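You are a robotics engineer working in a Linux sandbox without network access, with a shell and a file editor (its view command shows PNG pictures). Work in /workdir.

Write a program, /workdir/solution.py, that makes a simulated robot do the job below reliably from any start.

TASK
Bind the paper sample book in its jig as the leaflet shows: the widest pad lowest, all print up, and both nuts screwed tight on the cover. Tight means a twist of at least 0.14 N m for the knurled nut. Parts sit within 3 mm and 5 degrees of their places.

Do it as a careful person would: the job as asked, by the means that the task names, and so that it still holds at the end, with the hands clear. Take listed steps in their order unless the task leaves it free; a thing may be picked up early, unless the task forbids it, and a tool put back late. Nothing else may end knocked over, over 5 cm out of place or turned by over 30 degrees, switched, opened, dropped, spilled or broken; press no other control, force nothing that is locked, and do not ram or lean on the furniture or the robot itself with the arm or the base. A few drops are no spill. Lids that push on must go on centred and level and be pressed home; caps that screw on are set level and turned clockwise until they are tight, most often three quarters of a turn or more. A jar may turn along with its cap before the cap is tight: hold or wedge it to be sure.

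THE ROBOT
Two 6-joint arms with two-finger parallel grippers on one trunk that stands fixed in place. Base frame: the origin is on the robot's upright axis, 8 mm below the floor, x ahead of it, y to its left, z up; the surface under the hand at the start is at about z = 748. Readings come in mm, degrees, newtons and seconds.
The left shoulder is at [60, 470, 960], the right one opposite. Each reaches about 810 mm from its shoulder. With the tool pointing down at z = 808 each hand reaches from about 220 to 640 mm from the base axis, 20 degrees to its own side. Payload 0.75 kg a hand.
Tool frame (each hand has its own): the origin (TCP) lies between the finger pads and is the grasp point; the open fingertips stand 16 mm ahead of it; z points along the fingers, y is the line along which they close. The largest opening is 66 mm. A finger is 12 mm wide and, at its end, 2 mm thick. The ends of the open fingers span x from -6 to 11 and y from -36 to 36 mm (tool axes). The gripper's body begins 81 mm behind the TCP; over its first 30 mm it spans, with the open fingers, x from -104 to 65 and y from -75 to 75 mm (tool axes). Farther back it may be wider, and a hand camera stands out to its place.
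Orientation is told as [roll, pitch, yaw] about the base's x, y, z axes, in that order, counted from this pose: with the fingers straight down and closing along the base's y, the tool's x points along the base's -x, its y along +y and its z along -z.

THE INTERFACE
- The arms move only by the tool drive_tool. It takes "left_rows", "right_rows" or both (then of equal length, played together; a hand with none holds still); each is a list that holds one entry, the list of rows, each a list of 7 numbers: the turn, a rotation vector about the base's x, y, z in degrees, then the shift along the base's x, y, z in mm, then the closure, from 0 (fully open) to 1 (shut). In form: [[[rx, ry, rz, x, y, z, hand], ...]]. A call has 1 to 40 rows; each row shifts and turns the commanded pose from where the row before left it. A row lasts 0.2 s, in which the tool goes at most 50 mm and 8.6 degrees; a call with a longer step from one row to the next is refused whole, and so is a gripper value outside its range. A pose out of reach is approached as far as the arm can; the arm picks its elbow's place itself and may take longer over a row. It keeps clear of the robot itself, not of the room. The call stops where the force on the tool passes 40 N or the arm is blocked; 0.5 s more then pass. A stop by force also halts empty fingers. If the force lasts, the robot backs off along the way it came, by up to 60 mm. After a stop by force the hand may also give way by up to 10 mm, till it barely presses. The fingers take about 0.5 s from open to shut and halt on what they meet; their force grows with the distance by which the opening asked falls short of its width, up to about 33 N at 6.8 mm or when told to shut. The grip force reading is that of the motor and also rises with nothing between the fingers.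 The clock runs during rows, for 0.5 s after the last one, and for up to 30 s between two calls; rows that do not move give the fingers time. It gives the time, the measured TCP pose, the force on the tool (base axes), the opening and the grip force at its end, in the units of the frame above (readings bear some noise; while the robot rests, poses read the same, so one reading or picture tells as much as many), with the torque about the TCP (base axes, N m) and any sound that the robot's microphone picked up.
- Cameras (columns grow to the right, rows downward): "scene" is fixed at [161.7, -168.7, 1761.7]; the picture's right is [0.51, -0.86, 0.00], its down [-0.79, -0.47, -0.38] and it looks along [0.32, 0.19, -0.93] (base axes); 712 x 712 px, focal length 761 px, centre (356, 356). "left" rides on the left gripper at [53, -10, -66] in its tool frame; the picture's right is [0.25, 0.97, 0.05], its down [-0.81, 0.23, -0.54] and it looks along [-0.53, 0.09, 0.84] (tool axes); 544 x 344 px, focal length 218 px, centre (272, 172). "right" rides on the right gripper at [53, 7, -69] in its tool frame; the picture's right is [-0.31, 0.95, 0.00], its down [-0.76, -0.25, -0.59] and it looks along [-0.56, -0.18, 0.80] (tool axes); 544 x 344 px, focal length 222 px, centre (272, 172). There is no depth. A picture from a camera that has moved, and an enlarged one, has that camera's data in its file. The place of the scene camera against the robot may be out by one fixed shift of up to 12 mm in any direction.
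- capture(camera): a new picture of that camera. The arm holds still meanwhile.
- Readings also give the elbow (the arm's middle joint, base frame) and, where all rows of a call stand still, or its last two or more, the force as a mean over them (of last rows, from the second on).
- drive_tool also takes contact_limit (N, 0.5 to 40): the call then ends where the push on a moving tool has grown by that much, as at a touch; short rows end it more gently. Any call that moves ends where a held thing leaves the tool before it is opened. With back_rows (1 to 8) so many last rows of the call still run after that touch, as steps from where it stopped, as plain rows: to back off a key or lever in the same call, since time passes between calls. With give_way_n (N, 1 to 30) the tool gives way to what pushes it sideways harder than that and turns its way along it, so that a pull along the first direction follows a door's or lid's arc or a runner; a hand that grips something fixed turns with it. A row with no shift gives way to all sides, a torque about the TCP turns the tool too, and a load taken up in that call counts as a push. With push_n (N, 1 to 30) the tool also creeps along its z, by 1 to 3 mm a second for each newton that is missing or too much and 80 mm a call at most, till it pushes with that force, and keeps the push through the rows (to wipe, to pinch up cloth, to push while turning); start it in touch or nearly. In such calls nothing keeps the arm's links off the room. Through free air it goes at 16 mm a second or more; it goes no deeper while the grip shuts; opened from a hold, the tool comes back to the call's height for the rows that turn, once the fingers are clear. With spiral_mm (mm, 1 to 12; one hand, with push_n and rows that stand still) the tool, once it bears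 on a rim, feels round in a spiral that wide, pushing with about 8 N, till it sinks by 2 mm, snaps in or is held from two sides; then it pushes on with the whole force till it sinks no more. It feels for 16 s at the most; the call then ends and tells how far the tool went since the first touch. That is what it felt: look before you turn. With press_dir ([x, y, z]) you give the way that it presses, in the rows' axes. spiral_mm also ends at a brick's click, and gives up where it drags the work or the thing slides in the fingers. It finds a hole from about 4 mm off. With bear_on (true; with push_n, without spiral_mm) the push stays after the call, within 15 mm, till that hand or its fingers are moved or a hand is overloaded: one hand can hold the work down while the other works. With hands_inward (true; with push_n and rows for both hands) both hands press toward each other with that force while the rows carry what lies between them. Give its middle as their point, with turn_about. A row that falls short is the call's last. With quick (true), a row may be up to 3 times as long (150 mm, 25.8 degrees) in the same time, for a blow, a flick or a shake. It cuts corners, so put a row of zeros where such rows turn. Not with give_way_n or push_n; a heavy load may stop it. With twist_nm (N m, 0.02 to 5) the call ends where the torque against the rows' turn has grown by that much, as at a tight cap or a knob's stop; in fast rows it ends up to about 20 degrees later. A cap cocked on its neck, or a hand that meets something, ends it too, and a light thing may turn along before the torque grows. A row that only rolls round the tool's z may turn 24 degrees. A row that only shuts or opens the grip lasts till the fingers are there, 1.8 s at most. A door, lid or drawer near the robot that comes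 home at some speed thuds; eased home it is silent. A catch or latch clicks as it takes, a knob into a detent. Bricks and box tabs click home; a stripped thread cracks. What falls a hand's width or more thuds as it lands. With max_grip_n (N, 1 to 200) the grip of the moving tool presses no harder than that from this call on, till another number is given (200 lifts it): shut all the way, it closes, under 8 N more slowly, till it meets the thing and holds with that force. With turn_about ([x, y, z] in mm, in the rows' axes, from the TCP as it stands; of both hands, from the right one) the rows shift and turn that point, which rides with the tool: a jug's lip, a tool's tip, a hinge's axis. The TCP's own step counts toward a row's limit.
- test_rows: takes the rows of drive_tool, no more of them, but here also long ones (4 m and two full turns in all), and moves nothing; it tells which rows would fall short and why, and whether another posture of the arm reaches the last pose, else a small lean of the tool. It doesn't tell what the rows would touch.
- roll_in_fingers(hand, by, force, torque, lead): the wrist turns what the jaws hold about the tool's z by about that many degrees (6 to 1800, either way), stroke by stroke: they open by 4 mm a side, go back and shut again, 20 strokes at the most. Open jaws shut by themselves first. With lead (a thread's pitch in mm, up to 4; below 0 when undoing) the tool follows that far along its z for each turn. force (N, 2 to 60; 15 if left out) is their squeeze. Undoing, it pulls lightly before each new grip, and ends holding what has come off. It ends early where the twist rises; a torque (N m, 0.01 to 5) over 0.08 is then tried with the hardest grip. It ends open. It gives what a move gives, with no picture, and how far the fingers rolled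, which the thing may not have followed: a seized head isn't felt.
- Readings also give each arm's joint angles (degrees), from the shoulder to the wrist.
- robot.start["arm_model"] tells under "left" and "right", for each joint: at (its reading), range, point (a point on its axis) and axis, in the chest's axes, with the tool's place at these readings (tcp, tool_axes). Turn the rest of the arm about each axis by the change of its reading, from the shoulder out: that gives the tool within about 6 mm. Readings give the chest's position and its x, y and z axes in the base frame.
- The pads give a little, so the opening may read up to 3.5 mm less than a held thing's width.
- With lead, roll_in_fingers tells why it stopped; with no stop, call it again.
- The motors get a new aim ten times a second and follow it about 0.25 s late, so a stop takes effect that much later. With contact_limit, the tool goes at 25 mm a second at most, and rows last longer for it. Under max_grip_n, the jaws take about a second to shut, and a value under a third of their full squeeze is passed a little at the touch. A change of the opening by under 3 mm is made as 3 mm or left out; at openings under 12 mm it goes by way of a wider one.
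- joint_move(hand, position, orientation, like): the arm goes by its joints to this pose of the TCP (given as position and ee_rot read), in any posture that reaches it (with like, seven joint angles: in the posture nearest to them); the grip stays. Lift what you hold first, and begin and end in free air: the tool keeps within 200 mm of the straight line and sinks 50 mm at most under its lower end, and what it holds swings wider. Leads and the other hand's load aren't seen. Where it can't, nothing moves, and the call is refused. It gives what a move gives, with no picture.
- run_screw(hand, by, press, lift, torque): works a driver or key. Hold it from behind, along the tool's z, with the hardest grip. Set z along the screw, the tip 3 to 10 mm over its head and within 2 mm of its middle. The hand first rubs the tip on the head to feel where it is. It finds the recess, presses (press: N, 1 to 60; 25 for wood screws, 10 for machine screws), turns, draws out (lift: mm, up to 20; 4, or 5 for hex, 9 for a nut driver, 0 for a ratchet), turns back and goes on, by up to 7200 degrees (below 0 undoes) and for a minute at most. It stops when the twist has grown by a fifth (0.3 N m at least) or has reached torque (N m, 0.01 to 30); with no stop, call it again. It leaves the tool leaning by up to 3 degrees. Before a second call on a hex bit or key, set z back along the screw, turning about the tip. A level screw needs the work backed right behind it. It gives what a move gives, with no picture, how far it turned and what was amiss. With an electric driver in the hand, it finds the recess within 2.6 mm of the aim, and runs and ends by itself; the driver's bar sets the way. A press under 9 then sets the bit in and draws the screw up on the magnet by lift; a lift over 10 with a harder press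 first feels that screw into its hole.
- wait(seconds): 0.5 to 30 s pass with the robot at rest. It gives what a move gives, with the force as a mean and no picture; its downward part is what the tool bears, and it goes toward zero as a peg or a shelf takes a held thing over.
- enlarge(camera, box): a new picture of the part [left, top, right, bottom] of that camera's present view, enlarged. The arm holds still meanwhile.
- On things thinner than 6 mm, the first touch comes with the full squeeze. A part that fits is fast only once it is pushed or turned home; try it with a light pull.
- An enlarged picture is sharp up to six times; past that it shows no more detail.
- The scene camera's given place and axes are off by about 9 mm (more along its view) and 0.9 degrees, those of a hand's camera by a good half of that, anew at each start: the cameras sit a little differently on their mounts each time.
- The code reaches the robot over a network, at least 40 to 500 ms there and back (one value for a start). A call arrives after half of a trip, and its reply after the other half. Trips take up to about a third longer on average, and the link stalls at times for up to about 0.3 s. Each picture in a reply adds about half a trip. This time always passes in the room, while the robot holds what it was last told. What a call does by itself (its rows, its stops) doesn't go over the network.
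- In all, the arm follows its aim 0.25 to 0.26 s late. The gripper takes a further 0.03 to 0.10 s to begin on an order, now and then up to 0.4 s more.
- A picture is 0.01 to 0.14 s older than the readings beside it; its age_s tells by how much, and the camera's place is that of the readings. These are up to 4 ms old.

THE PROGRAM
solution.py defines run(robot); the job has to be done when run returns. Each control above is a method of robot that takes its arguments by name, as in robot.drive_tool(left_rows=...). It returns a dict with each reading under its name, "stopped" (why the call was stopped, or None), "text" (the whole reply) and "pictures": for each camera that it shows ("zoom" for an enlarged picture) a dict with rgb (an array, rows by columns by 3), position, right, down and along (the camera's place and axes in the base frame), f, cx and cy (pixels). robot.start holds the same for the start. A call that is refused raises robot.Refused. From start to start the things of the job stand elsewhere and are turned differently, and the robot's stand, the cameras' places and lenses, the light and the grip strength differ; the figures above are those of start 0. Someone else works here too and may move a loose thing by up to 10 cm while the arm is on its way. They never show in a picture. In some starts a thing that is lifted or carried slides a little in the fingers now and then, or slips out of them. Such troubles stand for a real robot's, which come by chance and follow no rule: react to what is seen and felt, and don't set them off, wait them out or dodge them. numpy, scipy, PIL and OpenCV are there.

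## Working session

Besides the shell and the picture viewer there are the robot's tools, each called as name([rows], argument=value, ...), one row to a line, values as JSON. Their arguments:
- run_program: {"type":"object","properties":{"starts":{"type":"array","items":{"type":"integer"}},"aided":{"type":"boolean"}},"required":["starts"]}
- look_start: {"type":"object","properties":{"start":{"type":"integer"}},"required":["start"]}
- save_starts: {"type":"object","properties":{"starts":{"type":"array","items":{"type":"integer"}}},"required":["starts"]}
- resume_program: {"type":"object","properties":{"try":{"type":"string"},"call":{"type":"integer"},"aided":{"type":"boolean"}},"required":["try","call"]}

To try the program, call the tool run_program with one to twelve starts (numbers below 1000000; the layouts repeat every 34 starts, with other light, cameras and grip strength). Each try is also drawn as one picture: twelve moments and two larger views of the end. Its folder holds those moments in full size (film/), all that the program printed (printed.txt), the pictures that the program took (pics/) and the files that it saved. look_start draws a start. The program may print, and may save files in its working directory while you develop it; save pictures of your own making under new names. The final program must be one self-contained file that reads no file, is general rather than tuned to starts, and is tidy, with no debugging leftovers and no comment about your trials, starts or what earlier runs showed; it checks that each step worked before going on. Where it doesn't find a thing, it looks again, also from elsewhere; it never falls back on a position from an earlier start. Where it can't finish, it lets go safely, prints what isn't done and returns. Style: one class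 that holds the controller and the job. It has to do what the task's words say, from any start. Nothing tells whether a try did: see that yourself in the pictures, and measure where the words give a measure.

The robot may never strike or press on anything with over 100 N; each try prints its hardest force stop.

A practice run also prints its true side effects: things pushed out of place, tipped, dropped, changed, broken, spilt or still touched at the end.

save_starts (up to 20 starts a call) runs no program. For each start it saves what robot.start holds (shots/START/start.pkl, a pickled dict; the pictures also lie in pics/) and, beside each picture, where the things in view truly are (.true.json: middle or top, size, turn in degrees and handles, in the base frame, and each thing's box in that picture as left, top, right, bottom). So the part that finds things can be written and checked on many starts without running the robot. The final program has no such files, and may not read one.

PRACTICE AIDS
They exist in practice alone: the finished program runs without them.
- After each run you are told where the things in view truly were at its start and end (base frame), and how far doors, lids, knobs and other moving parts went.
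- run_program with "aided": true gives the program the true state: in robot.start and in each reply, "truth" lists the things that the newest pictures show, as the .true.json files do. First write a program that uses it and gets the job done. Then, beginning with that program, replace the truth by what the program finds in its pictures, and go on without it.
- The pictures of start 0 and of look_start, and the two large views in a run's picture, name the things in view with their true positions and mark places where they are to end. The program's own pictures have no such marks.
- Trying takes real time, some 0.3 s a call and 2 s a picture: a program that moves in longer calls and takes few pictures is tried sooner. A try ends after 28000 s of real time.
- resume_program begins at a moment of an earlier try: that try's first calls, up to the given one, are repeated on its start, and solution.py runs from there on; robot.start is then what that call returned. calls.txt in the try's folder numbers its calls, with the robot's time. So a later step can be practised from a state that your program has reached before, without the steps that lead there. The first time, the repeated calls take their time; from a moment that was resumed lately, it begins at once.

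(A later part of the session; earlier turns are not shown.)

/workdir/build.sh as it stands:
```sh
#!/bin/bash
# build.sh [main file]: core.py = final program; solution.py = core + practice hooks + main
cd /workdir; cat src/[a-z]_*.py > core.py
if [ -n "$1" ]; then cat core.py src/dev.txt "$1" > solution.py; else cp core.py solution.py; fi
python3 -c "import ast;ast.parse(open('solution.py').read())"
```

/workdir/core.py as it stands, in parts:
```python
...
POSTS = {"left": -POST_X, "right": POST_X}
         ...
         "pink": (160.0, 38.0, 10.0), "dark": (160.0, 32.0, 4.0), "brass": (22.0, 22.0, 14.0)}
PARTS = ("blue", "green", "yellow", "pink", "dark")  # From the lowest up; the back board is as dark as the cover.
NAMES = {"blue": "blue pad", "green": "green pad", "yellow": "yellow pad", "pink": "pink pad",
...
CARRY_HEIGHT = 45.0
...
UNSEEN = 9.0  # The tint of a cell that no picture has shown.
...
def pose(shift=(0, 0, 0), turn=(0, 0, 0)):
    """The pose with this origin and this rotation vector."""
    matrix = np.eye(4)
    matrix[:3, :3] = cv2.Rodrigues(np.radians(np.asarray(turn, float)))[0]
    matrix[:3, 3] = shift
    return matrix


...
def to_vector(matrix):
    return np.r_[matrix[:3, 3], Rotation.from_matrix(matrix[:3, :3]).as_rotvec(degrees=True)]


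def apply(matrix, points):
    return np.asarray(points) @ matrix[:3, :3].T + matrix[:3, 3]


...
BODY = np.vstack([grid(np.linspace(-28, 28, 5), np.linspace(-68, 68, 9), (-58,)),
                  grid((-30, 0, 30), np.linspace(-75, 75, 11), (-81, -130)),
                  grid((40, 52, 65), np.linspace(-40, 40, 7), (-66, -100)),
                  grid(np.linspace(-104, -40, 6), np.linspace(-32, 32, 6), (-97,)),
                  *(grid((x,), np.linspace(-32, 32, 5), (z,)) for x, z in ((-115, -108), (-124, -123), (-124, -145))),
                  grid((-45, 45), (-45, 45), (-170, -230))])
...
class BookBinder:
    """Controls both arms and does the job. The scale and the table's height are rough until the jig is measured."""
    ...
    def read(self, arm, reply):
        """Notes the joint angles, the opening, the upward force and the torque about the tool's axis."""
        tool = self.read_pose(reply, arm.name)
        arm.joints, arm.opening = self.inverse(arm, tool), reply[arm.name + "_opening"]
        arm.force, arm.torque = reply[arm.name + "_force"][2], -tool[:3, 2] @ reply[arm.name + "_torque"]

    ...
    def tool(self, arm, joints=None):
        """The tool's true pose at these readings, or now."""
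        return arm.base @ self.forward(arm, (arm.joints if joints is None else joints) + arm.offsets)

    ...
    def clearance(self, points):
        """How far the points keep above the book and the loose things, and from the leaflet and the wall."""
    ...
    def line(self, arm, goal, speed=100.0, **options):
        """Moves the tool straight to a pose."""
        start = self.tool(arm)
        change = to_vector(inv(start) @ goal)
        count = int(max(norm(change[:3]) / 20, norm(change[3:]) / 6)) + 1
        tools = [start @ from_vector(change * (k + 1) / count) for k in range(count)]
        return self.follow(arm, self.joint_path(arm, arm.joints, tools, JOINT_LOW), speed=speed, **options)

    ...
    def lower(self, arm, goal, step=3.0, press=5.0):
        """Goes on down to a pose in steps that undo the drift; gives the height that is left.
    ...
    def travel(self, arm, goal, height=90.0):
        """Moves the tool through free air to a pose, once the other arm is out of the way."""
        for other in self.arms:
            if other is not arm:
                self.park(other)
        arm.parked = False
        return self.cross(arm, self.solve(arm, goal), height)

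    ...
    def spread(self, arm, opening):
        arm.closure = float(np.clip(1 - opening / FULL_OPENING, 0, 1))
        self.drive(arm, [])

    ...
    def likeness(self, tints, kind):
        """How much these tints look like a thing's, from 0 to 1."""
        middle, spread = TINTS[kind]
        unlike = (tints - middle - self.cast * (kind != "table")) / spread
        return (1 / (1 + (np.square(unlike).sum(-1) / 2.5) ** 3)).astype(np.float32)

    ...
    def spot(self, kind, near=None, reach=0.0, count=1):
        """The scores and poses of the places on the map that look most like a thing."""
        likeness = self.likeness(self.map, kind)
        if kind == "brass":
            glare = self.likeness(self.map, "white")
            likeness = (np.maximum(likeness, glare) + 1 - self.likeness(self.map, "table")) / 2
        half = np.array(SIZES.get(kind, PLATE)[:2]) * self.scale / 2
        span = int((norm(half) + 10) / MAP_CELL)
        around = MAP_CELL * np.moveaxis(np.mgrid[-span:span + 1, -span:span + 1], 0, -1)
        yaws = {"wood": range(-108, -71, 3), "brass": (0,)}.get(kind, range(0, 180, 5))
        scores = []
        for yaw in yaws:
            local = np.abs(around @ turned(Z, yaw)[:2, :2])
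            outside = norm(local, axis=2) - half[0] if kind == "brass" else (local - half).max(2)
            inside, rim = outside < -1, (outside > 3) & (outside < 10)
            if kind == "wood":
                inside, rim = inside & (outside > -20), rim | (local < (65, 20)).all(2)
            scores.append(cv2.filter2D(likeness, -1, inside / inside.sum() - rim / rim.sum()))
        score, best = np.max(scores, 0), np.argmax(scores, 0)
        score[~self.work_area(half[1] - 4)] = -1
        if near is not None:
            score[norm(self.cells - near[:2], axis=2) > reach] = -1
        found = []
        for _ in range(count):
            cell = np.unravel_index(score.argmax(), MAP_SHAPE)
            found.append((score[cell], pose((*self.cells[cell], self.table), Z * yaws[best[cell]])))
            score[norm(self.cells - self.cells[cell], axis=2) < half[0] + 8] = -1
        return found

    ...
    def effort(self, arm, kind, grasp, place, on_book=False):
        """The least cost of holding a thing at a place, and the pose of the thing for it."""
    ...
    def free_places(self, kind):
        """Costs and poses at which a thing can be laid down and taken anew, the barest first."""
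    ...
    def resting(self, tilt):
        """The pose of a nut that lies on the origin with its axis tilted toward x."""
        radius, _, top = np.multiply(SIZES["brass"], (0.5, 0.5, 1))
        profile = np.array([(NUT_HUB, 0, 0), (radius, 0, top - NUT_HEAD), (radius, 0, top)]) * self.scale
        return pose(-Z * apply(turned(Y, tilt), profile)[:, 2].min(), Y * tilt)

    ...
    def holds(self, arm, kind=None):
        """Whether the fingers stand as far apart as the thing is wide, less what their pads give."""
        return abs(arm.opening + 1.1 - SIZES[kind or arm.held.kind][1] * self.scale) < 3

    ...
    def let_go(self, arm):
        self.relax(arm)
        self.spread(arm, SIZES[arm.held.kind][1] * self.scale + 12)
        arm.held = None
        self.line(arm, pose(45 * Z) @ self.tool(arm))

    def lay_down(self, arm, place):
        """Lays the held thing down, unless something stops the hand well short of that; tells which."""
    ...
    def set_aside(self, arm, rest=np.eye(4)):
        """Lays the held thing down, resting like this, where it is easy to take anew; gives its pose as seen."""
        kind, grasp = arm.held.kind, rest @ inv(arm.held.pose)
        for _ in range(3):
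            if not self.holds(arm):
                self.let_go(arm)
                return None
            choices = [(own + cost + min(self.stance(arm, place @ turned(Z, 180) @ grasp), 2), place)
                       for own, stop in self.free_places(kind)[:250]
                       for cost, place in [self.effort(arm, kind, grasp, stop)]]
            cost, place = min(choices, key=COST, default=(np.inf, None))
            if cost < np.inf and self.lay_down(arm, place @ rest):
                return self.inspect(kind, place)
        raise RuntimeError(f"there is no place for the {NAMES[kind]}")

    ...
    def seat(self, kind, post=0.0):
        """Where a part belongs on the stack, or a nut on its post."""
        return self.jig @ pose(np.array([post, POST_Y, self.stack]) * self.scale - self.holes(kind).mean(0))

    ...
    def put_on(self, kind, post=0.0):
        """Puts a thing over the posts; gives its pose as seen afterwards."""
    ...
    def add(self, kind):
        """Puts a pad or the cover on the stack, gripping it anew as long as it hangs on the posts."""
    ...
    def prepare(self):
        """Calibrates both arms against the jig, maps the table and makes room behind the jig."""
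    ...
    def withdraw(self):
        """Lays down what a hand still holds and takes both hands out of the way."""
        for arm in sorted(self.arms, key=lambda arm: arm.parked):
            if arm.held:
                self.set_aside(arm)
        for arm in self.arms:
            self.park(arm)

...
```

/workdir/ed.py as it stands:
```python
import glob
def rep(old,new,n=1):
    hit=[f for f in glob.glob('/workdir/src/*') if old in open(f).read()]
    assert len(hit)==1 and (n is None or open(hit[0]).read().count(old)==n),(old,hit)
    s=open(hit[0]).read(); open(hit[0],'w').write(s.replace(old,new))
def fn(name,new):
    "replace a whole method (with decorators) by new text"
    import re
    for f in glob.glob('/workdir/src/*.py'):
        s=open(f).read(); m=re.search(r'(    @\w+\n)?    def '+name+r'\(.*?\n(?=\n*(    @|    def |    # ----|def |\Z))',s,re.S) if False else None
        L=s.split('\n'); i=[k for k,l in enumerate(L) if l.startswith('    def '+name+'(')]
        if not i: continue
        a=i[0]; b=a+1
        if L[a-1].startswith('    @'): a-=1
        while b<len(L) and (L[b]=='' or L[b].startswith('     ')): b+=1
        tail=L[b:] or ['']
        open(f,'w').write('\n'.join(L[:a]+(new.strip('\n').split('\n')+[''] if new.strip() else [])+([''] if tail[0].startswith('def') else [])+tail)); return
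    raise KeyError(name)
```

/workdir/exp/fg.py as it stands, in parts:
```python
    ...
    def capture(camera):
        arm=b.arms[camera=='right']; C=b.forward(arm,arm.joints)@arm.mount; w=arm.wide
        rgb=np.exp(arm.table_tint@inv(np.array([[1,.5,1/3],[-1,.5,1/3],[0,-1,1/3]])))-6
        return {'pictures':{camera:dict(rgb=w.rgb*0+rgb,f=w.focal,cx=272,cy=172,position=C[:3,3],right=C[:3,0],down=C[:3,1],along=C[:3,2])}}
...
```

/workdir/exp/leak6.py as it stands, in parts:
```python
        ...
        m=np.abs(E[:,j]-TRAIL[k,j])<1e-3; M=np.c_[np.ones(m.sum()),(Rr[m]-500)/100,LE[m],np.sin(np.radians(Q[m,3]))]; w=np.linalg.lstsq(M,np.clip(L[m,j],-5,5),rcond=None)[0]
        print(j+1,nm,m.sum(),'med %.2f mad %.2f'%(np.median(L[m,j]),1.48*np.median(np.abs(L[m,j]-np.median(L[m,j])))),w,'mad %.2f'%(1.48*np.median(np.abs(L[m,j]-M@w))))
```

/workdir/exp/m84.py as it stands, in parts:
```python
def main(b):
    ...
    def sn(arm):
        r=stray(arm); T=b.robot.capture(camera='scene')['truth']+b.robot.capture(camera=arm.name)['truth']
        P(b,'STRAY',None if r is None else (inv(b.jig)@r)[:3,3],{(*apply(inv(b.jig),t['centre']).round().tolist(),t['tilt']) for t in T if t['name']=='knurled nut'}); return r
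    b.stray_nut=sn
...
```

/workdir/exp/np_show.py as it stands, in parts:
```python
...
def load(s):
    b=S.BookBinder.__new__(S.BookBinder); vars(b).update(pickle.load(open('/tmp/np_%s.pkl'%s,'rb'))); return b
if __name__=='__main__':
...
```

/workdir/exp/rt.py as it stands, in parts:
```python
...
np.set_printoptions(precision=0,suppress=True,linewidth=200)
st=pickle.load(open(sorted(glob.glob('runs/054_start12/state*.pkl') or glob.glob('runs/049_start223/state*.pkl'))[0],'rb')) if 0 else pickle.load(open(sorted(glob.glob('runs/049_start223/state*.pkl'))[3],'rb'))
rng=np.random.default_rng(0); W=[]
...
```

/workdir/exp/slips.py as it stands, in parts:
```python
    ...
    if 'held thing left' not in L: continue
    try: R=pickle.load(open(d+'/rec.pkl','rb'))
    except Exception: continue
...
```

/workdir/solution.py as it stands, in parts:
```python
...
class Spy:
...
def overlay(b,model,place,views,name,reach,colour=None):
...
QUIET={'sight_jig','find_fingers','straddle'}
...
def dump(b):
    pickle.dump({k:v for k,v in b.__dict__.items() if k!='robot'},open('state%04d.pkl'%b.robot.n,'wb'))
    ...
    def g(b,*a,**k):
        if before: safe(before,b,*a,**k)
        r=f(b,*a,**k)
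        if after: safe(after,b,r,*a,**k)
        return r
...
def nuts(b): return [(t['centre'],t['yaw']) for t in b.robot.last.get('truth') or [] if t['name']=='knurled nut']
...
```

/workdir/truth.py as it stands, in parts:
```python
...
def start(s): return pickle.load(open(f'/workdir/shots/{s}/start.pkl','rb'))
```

View /workdir/pics/a.png

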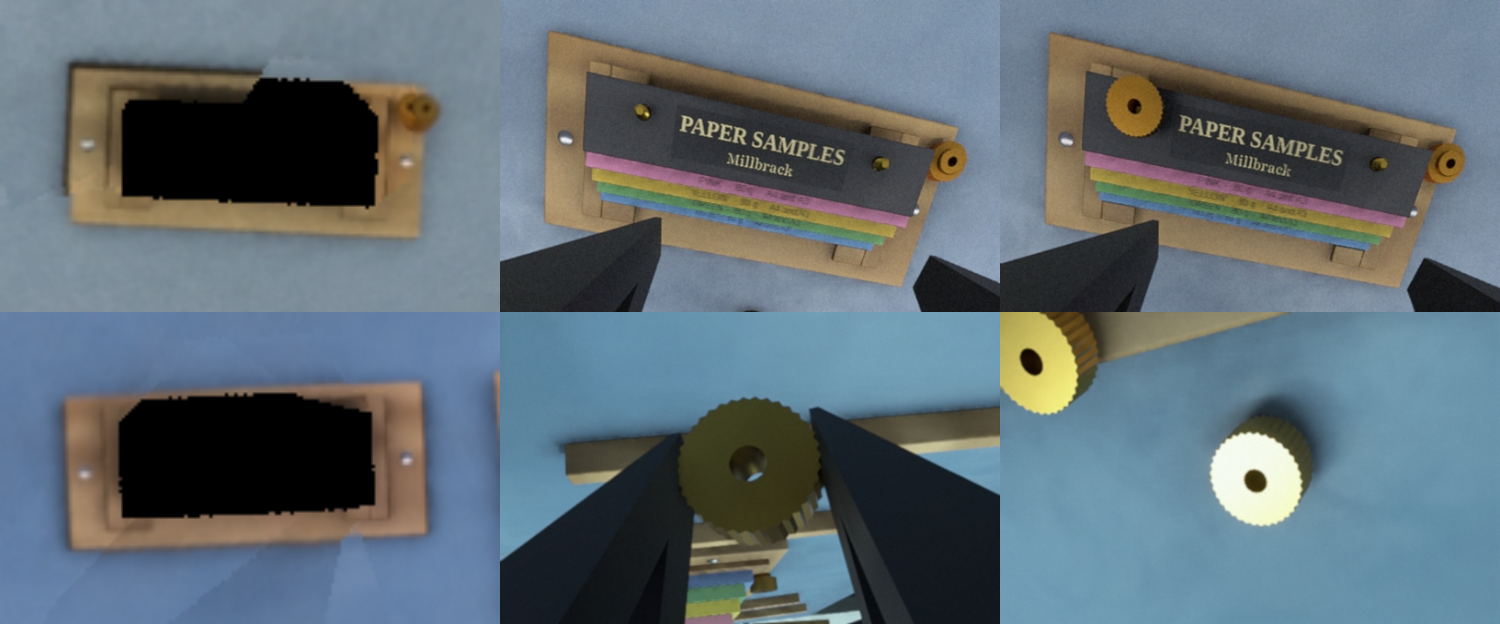

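```bash
cd /workdir && grep -n "def dump" -A8 src/dev.txt | cut -c1-220; cat > exp/nrank.py <<'EOF'
from np_show import *
import glob
src=open('/workdir/core.py').read()
OLD='(np.maximum(likeness, glare) + 1 - self.likeness(self.map, "table")) / 2'
V={'A':OLD,'B':OLD+' - 0.2*self.likeness(self.map,"wood")','C':OLD+' - 0.4*self.likeness(self.map,"wood")',
 'D':OLD+' + 0.5*np.clip(self.map[...,1]-self.cast[1]-0.8,0,0.5)*(self.map[...,0]<UNSEEN)'}
C={}
for k,v in V.items(): g={}; exec(src.replace(OLD,v),g); C[k]=g['BookBinder'].spot
b=load(243); cases=[('243',b,[apply(b.jig,(106,25,8))])]
for d in sorted(glob.glob('/workdir/runs/0[4-6]*_*')):
    st=sorted(glob.glob(d+'/state*.pkl'))
    if not st or int(d.split('/')[-1][:3])<47: continue
    try:
        R=pickle.load(open(d+'/rec.pkl','rb')); o=pickle.load(open(st[0],'rb'))
        b=S.BookBinder.__new__(S.BookBinder); vars(b).update(o); n=int(st[0][-8:-4]); T=[]
        bb=[t['centre'] for r in R[:n] for t in r[2].get('truth') or [] if t['name']=='back board'][0]
        for r in R[:n]:
            for t in r[2].get('truth') or []:
                c=np.array(t['centre'])-bb+b.jig[:3,3]
                if t['name']=='knurled nut' and all(norm(c-x)>8 for x in T): T.append(c)
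        if len(T)==2: cases.append((d[-12:],b,T))
    except Exception as e: pass
print(len(cases))
for k,f in C.items():
    tr,fa,mg=[],[],[]
    for n,b,T in cases:
        t=[f(b,'brass',p,16)[0][0] for p in T]; F=[s for s,p in f(b,'brass',count=14) if min(norm(p[:2,3]-x[:2]) for x in T)>22]
        if n=='243': print(k,'243: %.2f rank %d'%(t[0],sum(s>t[0] for s in F)),end=' '); continue
        tr+=t; fa.append(F[0]); mg+=[x-F[0] for x in t]
    print('true',np.sort(tr)[:5],'med %.2f'%np.median(tr),'false %.2f %.2f'%(np.median(fa),max(fa)),'margin',np.sort(mg)[:6])
EOF
cd exp; python3 nrank.py; cat /tmp/bash_jobs.1000/9ede2c450034/rc; ls /tmp/np_*
```

```text
72:def dump(b):
73-    pickle.dump({k:v for k,v in b.__dict__.items() if k!='robot'},open('state%04d.pkl'%b.robot.n,'wb'))
74-def restore(b,f):
75-    b.__dict__.update(pickle.load(open(f,'rb')))
76-    for a in b.arms:
77-        if not hasattr(a,'doubt'): a.doubt=np.diag(COMMAND_DOUBT**2)*4
78-def run(robot):
79-    LOG[0]=open('log.txt','w'); REC.append(('start',{},robot.start))
80-    t=time.process_time()
29
A 243: 0.48 rank 14 true [0.17 0.17 0.5  0.53 0.64] med 0.91 false 0.56 0.66 margin [-0.47 -0.37 -0.05 -0.02  0.12  0.15]
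B 243: 0.50 rank 1 true [0.16 0.17 0.47 0.51 0.62] med 0.88 false 0.45 0.56 margin [-0.37 -0.27  0.05  0.06  0.22  0.22]
C 243: 0.52 rank 0 true [0.16 0.17 0.44 0.48 0.61] med 0.87 false 0.37 0.47 margin [-0.29 -0.18  0.09  0.15  0.24  0.26]
D 243: 0.59 rank 0 true [0.17 0.17 0.54 0.62 0.76] med 1.07 false 0.56 0.67 margin [-0.48 -0.37 -0.05  0.1   0.23  0.24]
0
/tmp/np_241.pkl
/tmp/np_242.pkl
/tmp/np_243.pkl
```

```bash
cd /workdir/exp && cat > np242.py <<'EOF'
from np_show import *
b=load(242); arm=b.arms[1]; print(to_vector(arm.held.pose))
for up in (0,1,2,3,5):
    rest=pose(Z*up)@b.resting(15); g=rest@inv(arm.held.pose)
    P=b.free_places('brass')[:30]
    print(up,len(P),min(b.effort(arm,'brass',g,s)[0] for _,s in P),b.clearance(apply(P[0][1]@g,BODY)))
EOF
python3 np242.py
```

```text
[ -2.76   0.    17.48 159.93   0.77  82.16]
0 30 1.4738419594768466 (np.float64(-99.24648678316282), np.float64(104.73050835788831))
1 30 1.250326247990579 (np.float64(-98.24648678316282), np.float64(104.73050835788831))
2 30 1.0610893362571683 (np.float64(-97.24648678316282), np.float64(104.73050835788831))
3 30 0.9008697629254145 (np.float64(-96.24648678316282), np.float64(104.73050835788831))
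5 30 0.6503512950223749 (np.float64(-94.24648678316282), np.float64(104.73050835788831))
```

```bash
cd /workdir && cat > /tmp/e.py <<'EOF'
import sys; sys.path.insert(0,'/workdir')
from ed import *
rep('''            glare = self.likeness(self.map, "white")
            likeness = (np.maximum(likeness, glare) + 1 - self.likeness(self.map, "table")) / 2
''','''            glare, table, wood = (self.likeness(self.map, other) for other in ("white", "table", "wood"))
            likeness = (np.maximum(likeness, glare) + 1 - table - 0.8 * wood) / 2
''')
rep('''        kind, grasp = arm.held.kind, rest @ inv(arm.held.pose)
        for _ in range(3):
            if not self.holds(arm):
                self.let_go(arm)
                return None
''','''        kind = arm.held.kind
        for release in (pose(Z * height) @ rest for height in (0, 3, 6)):
            if not self.holds(arm):
                self.let_go(arm)
                return None
            grasp = release @ inv(arm.held.pose)
''')
rep('self.lay_down(arm, place @ rest)','self.lay_down(arm, place @ release)')
EOF
python3 /tmp/e.py; sed -n 38,49p src/dev.txt | cut -c1-200; cat > exp/m85.py <<'EOF'
def main(b):
    rng=np.random.default_rng(int(abs(b.robot.start['left_position'][0])*100)); todo=[]; touch=b.touch_cover; U=rng.uniform
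    def tc(arm,seat):
        if not todo: return touch(arm,seat)
        p=np.array(todo.pop(0)); g=seat.copy(); g[:3,3]=apply(b.jig,p*b.scale); g=g@inv(arm.held.pose)
        b.travel(arm,pose(25*Z)@g,CARRY_HEIGHT); b.lower(arm,g,5.); b.spread(arm,34); b.line(arm,pose(35*Z)@b.tool(arm)); b.spread(arm,0); P(b,'DROP',p.round())
    b.touch_cover=tc; stray=b.stray_nut
    def sn(arm):
        r=stray(arm); T=b.robot.capture(camera='scene')['truth']+b.robot.capture(camera=arm.name)['truth']
        P(b,'STRAY',None if r is None else (inv(b.jig)@r)[:3,3],{(*apply(inv(b.jig),t['centre']).round().tolist(),t['tilt']) for t in T if t['name']=='knurled nut'}); dump(b); return r
    b.stray_nut=sn
    b.prepare()
    for kind in PARTS: b.add(kind)
    for side,post in POSTS.items():
        s=np.sign(post)
        todo[:]=[(s*U(10,38),U(4,20),51),(s*U(0,70),U(-22,-8),70) if s<0 else (U(20,70),U(33,42),70)]
        b.nuts.append(Record(pose=b.put_on('brass',post)))
    b.withdraw(); print('all on')
EOF

```

```text
def fit(b,model,guess,doubt,views,reaches,colour=None):
    r=_fit(b,model,guess,doubt,views,reaches,colour); NF[0]+=1
    who=[f.name for f in traceback.extract_stack(limit=5)[:-1] if f.name not in('<genexpr>','g','glance')][-1]
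    if who=='attempt' and doubt[3]>1 and r.share<.7: return r
    kind='brass' if getattr(model,'__name__','')=='nut_edges' else None
    if kind and (who!='straddle' or r.share<.65): pickle.dump(dict(kind=kind,who=who,posts=getattr(model,'keywords',None),scale=b.scale,stack=b.stack,guess=guess,doubt=doubt,reaches=reaches,result=r.p
        views=[(dict(rgb=v.rgb.astype(np.uint8),free=v.free,focal=v.focal,centre=v.centre),c) for v,c in views]),open('d%04d_%s.pkl'%(b.robot.n,who),'wb'))
    if who not in QUIET or r.share<.65:
        overlay(b,model,r.pose,views,'f%04d_%d_%s.jpg'%(b.robot.n,NF[0],who),reaches[-1],colour)
        P(b,'  fit',NF[0],who,'share %.2f hits %d'%(r.share,r.hits),'moved',to_vector(inv(guess)@r.pose))
    return r
QUIET={'sight_jig','find_fingers','straddle'}
```

```bash
cd /workdir && sed -i "s/    if who=='attempt' and doubt\[3\]>1 and r.share<.7: return r/    if who in('measure_nut','stray_nut','measure') and r.share<.6: return r/" src/dev.txt && ./build.sh exp/m85.py && awk 'length>120' core.py
```

```text
(no output)
```

run_program(starts=[246,247,248,249], aided=true)

```text
start 246: the program ran to its end; ended at 1021 s after 521 calls; force stops 0; side effects: none; picture: runs/061_start246/film.png
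truly, at the start (base frame, mm): 
truly, at the end (base frame, mm): 
EXC AttributeError("Can't get local object 'main.<locals>.tc'")

start 247: the program ran to its end; ended at 790 s after 495 calls; force stops 0; side effects: none; picture: runs/061_start247/film.png
truly, at the start (base frame, mm): sample pad middle [676.0, -300.0, 741.0], turned 126.0 degrees; sample pad middle [542.0, 193.0, 750.0], turned -111.0 degrees; sample pad middle [322.0, 83.0, 741.0], turned 79.0 degrees; sample pad middle [407.0, -143.0, 753.0], turned 82.0 degrees; front cover middle [477.0, 368.0, 749.0], turned 47.0 degrees; knurled nut middle [540.0, -82.0, 742.0], turned 132.0 degrees; knurled nut middle [343.0, -125.0, 742.0], turned -158.0 degrees; paper rest middle [422.0, -214.0, 742.0], turned -72.0 degrees; paper rest middle [460.0, 313.0, 741.0], turned -122.0 degrees; back board middle [455.0, 34.0, 770.0], turned -87.0 degrees; leaflet middle [708.0, 48.0, 869.0], turned -87.0 degrees
truly, at the end (base frame, mm): sample pad middle [454.0, 34.0, 752.0], turned -87.0 degrees; sample pad middle [457.0, 35.0, 762.0], turned -87.0 degrees; sample pad middle [460.0, 34.0, 771.0], turned -87.0 degrees; sample pad middle [462.0, 34.0, 781.0], turned -87.0 degrees; front cover middle [466.0, 34.0, 788.0], turned -87.0 degrees; knurled nut middle [461.0, 55.0, 796.0], turned 88.0 degrees; knurled nut middle [343.0, -125.0, 742.0], turned -158.0 degrees; back board middle [454.0, 34.0, 770.0], turned -87.0 degrees; paper rest middle [456.0, 316.0, 741.0], turned -124.0 degrees; leaflet middle [708.0, 48.0, 869.0], turned -87.0 degrees; paper rest middle [422.0, -214.0, 742.0], turned -72.0 degrees; rocket fin middle [288.0, 687.0, 766.0], turned -87.0 degrees;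 rocket fin middle [342.0, 690.0, 766.0], turned -87.0 degrees; rocket fin middle [234.0, 684.0, 766.0], turned -87.0 degrees; fin holder middle [261.0, 685.0, 742.0], turned -87.0 degrees
EXC AttributeError("Can't get local object 'main.<locals>.tc'")

start 248: the program ran to its end; ended at 705 s after 472 calls; force stops 0; side effects: none; picture: runs/061_start248/film.png
truly, at the start (base frame, mm): sample pad middle [353.0, -139.0, 759.0], turned 140.0 degrees; sample pad middle [289.0, 369.0, 759.0], turned -84.0 degrees; sample pad middle [580.0, 380.0, 753.0], turned 12.0 degrees; sample pad middle [302.0, 59.0, 747.0], turned -88.0 degrees; front cover middle [391.0, 360.0, 754.0], turned 47.0 degrees; knurled nut middle [484.0, -80.0, 749.0], turned -127.0 degrees; knurled nut middle [536.0, 87.0, 749.0], turned 111.0 degrees; back board middle [408.0, 75.0, 776.0], turned -87.0 degrees; paper rest middle [360.0, -185.0, 749.0], turned -92.0 degrees; paper rest middle [400.0, 316.0, 748.0], turned -107.0 degrees; leaflet middle [672.0, 74.0, 872.0], turned -88.0 degrees
truly, at the end (base frame, mm): sample pad middle [408.0, 74.0, 759.0], turned -87.0 degrees; sample pad middle [411.0, 74.0, 768.0], turned -87.0 degrees; sample pad middle [415.0, 74.0, 777.0], turned -87.0 degrees; sample pad middle [417.0, 74.0, 787.0], turned -87.0 degrees; front cover middle [420.0, 75.0, 793.0], turned -87.0 degrees; knurled nut middle [484.0, -80.0, 749.0], turned -127.0 degrees; knurled nut middle [418.0, 97.0, 802.0], turned -11.0 degrees; back board middle [408.0, 74.0, 776.0], turned -87.0 degrees; paper rest middle [360.0, -184.0, 749.0], turned -92.0 degrees; leaflet middle [672.0, 74.0, 872.0], turned -88.0 degrees; paper rest middle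 [400.0, 316.0, 748.0], turned -106.0 degrees; horn piece middle [344.0, -593.0, 776.0], turned -142.0 degrees; neck frill middle [427.0, -602.0, 788.0], turned -142.0 degrees; dinosaur skull middle [421.0, -533.0, 771.0], turned -142.0 degrees; small leg frame middle [463.0, -648.0, 802.0], turned -142.0 degrees; large leg frame middle [499.0, -694.0, 807.0], turned -142.0 degrees
EXC AttributeError("Can't get local object 'main.<locals>.tc'")

start 249: the program ran to its end; ended at 870 s after 462 calls; force stops 0; side effects: none; picture: runs/061_start249/film.png
truly, at the start (base frame, mm): sample pad middle [354.0, -201.0, 755.0], turned -57.0 degrees; sample pad middle [461.0, 371.0, 753.0], turned -88.0 degrees; sample pad middle [299.0, 33.0, 743.0], turned -95.0 degrees; sample pad middle [481.0, -303.0, 743.0], turned 103.0 degrees; front cover middle [409.0, 294.0, 751.0], turned -88.0 degrees; knurled nut middle [512.0, 98.0, 745.0], turned -41.0 degrees; knurled nut middle [640.0, -223.0, 745.0], turned -123.0 degrees; back board middle [413.0, 14.0, 774.0], turned -93.0 degrees; paper rest middle [402.0, 297.0, 744.0], turned -91.0 degrees; paper rest middle [323.0, -244.0, 744.0], turned -89.0 degrees; leaflet middle [656.0, 46.0, 878.0], turned -93.0 degrees
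truly, at the end (base frame, mm): 
EXC AttributeError("Can't get local object 'main.<locals>.tc'")
```

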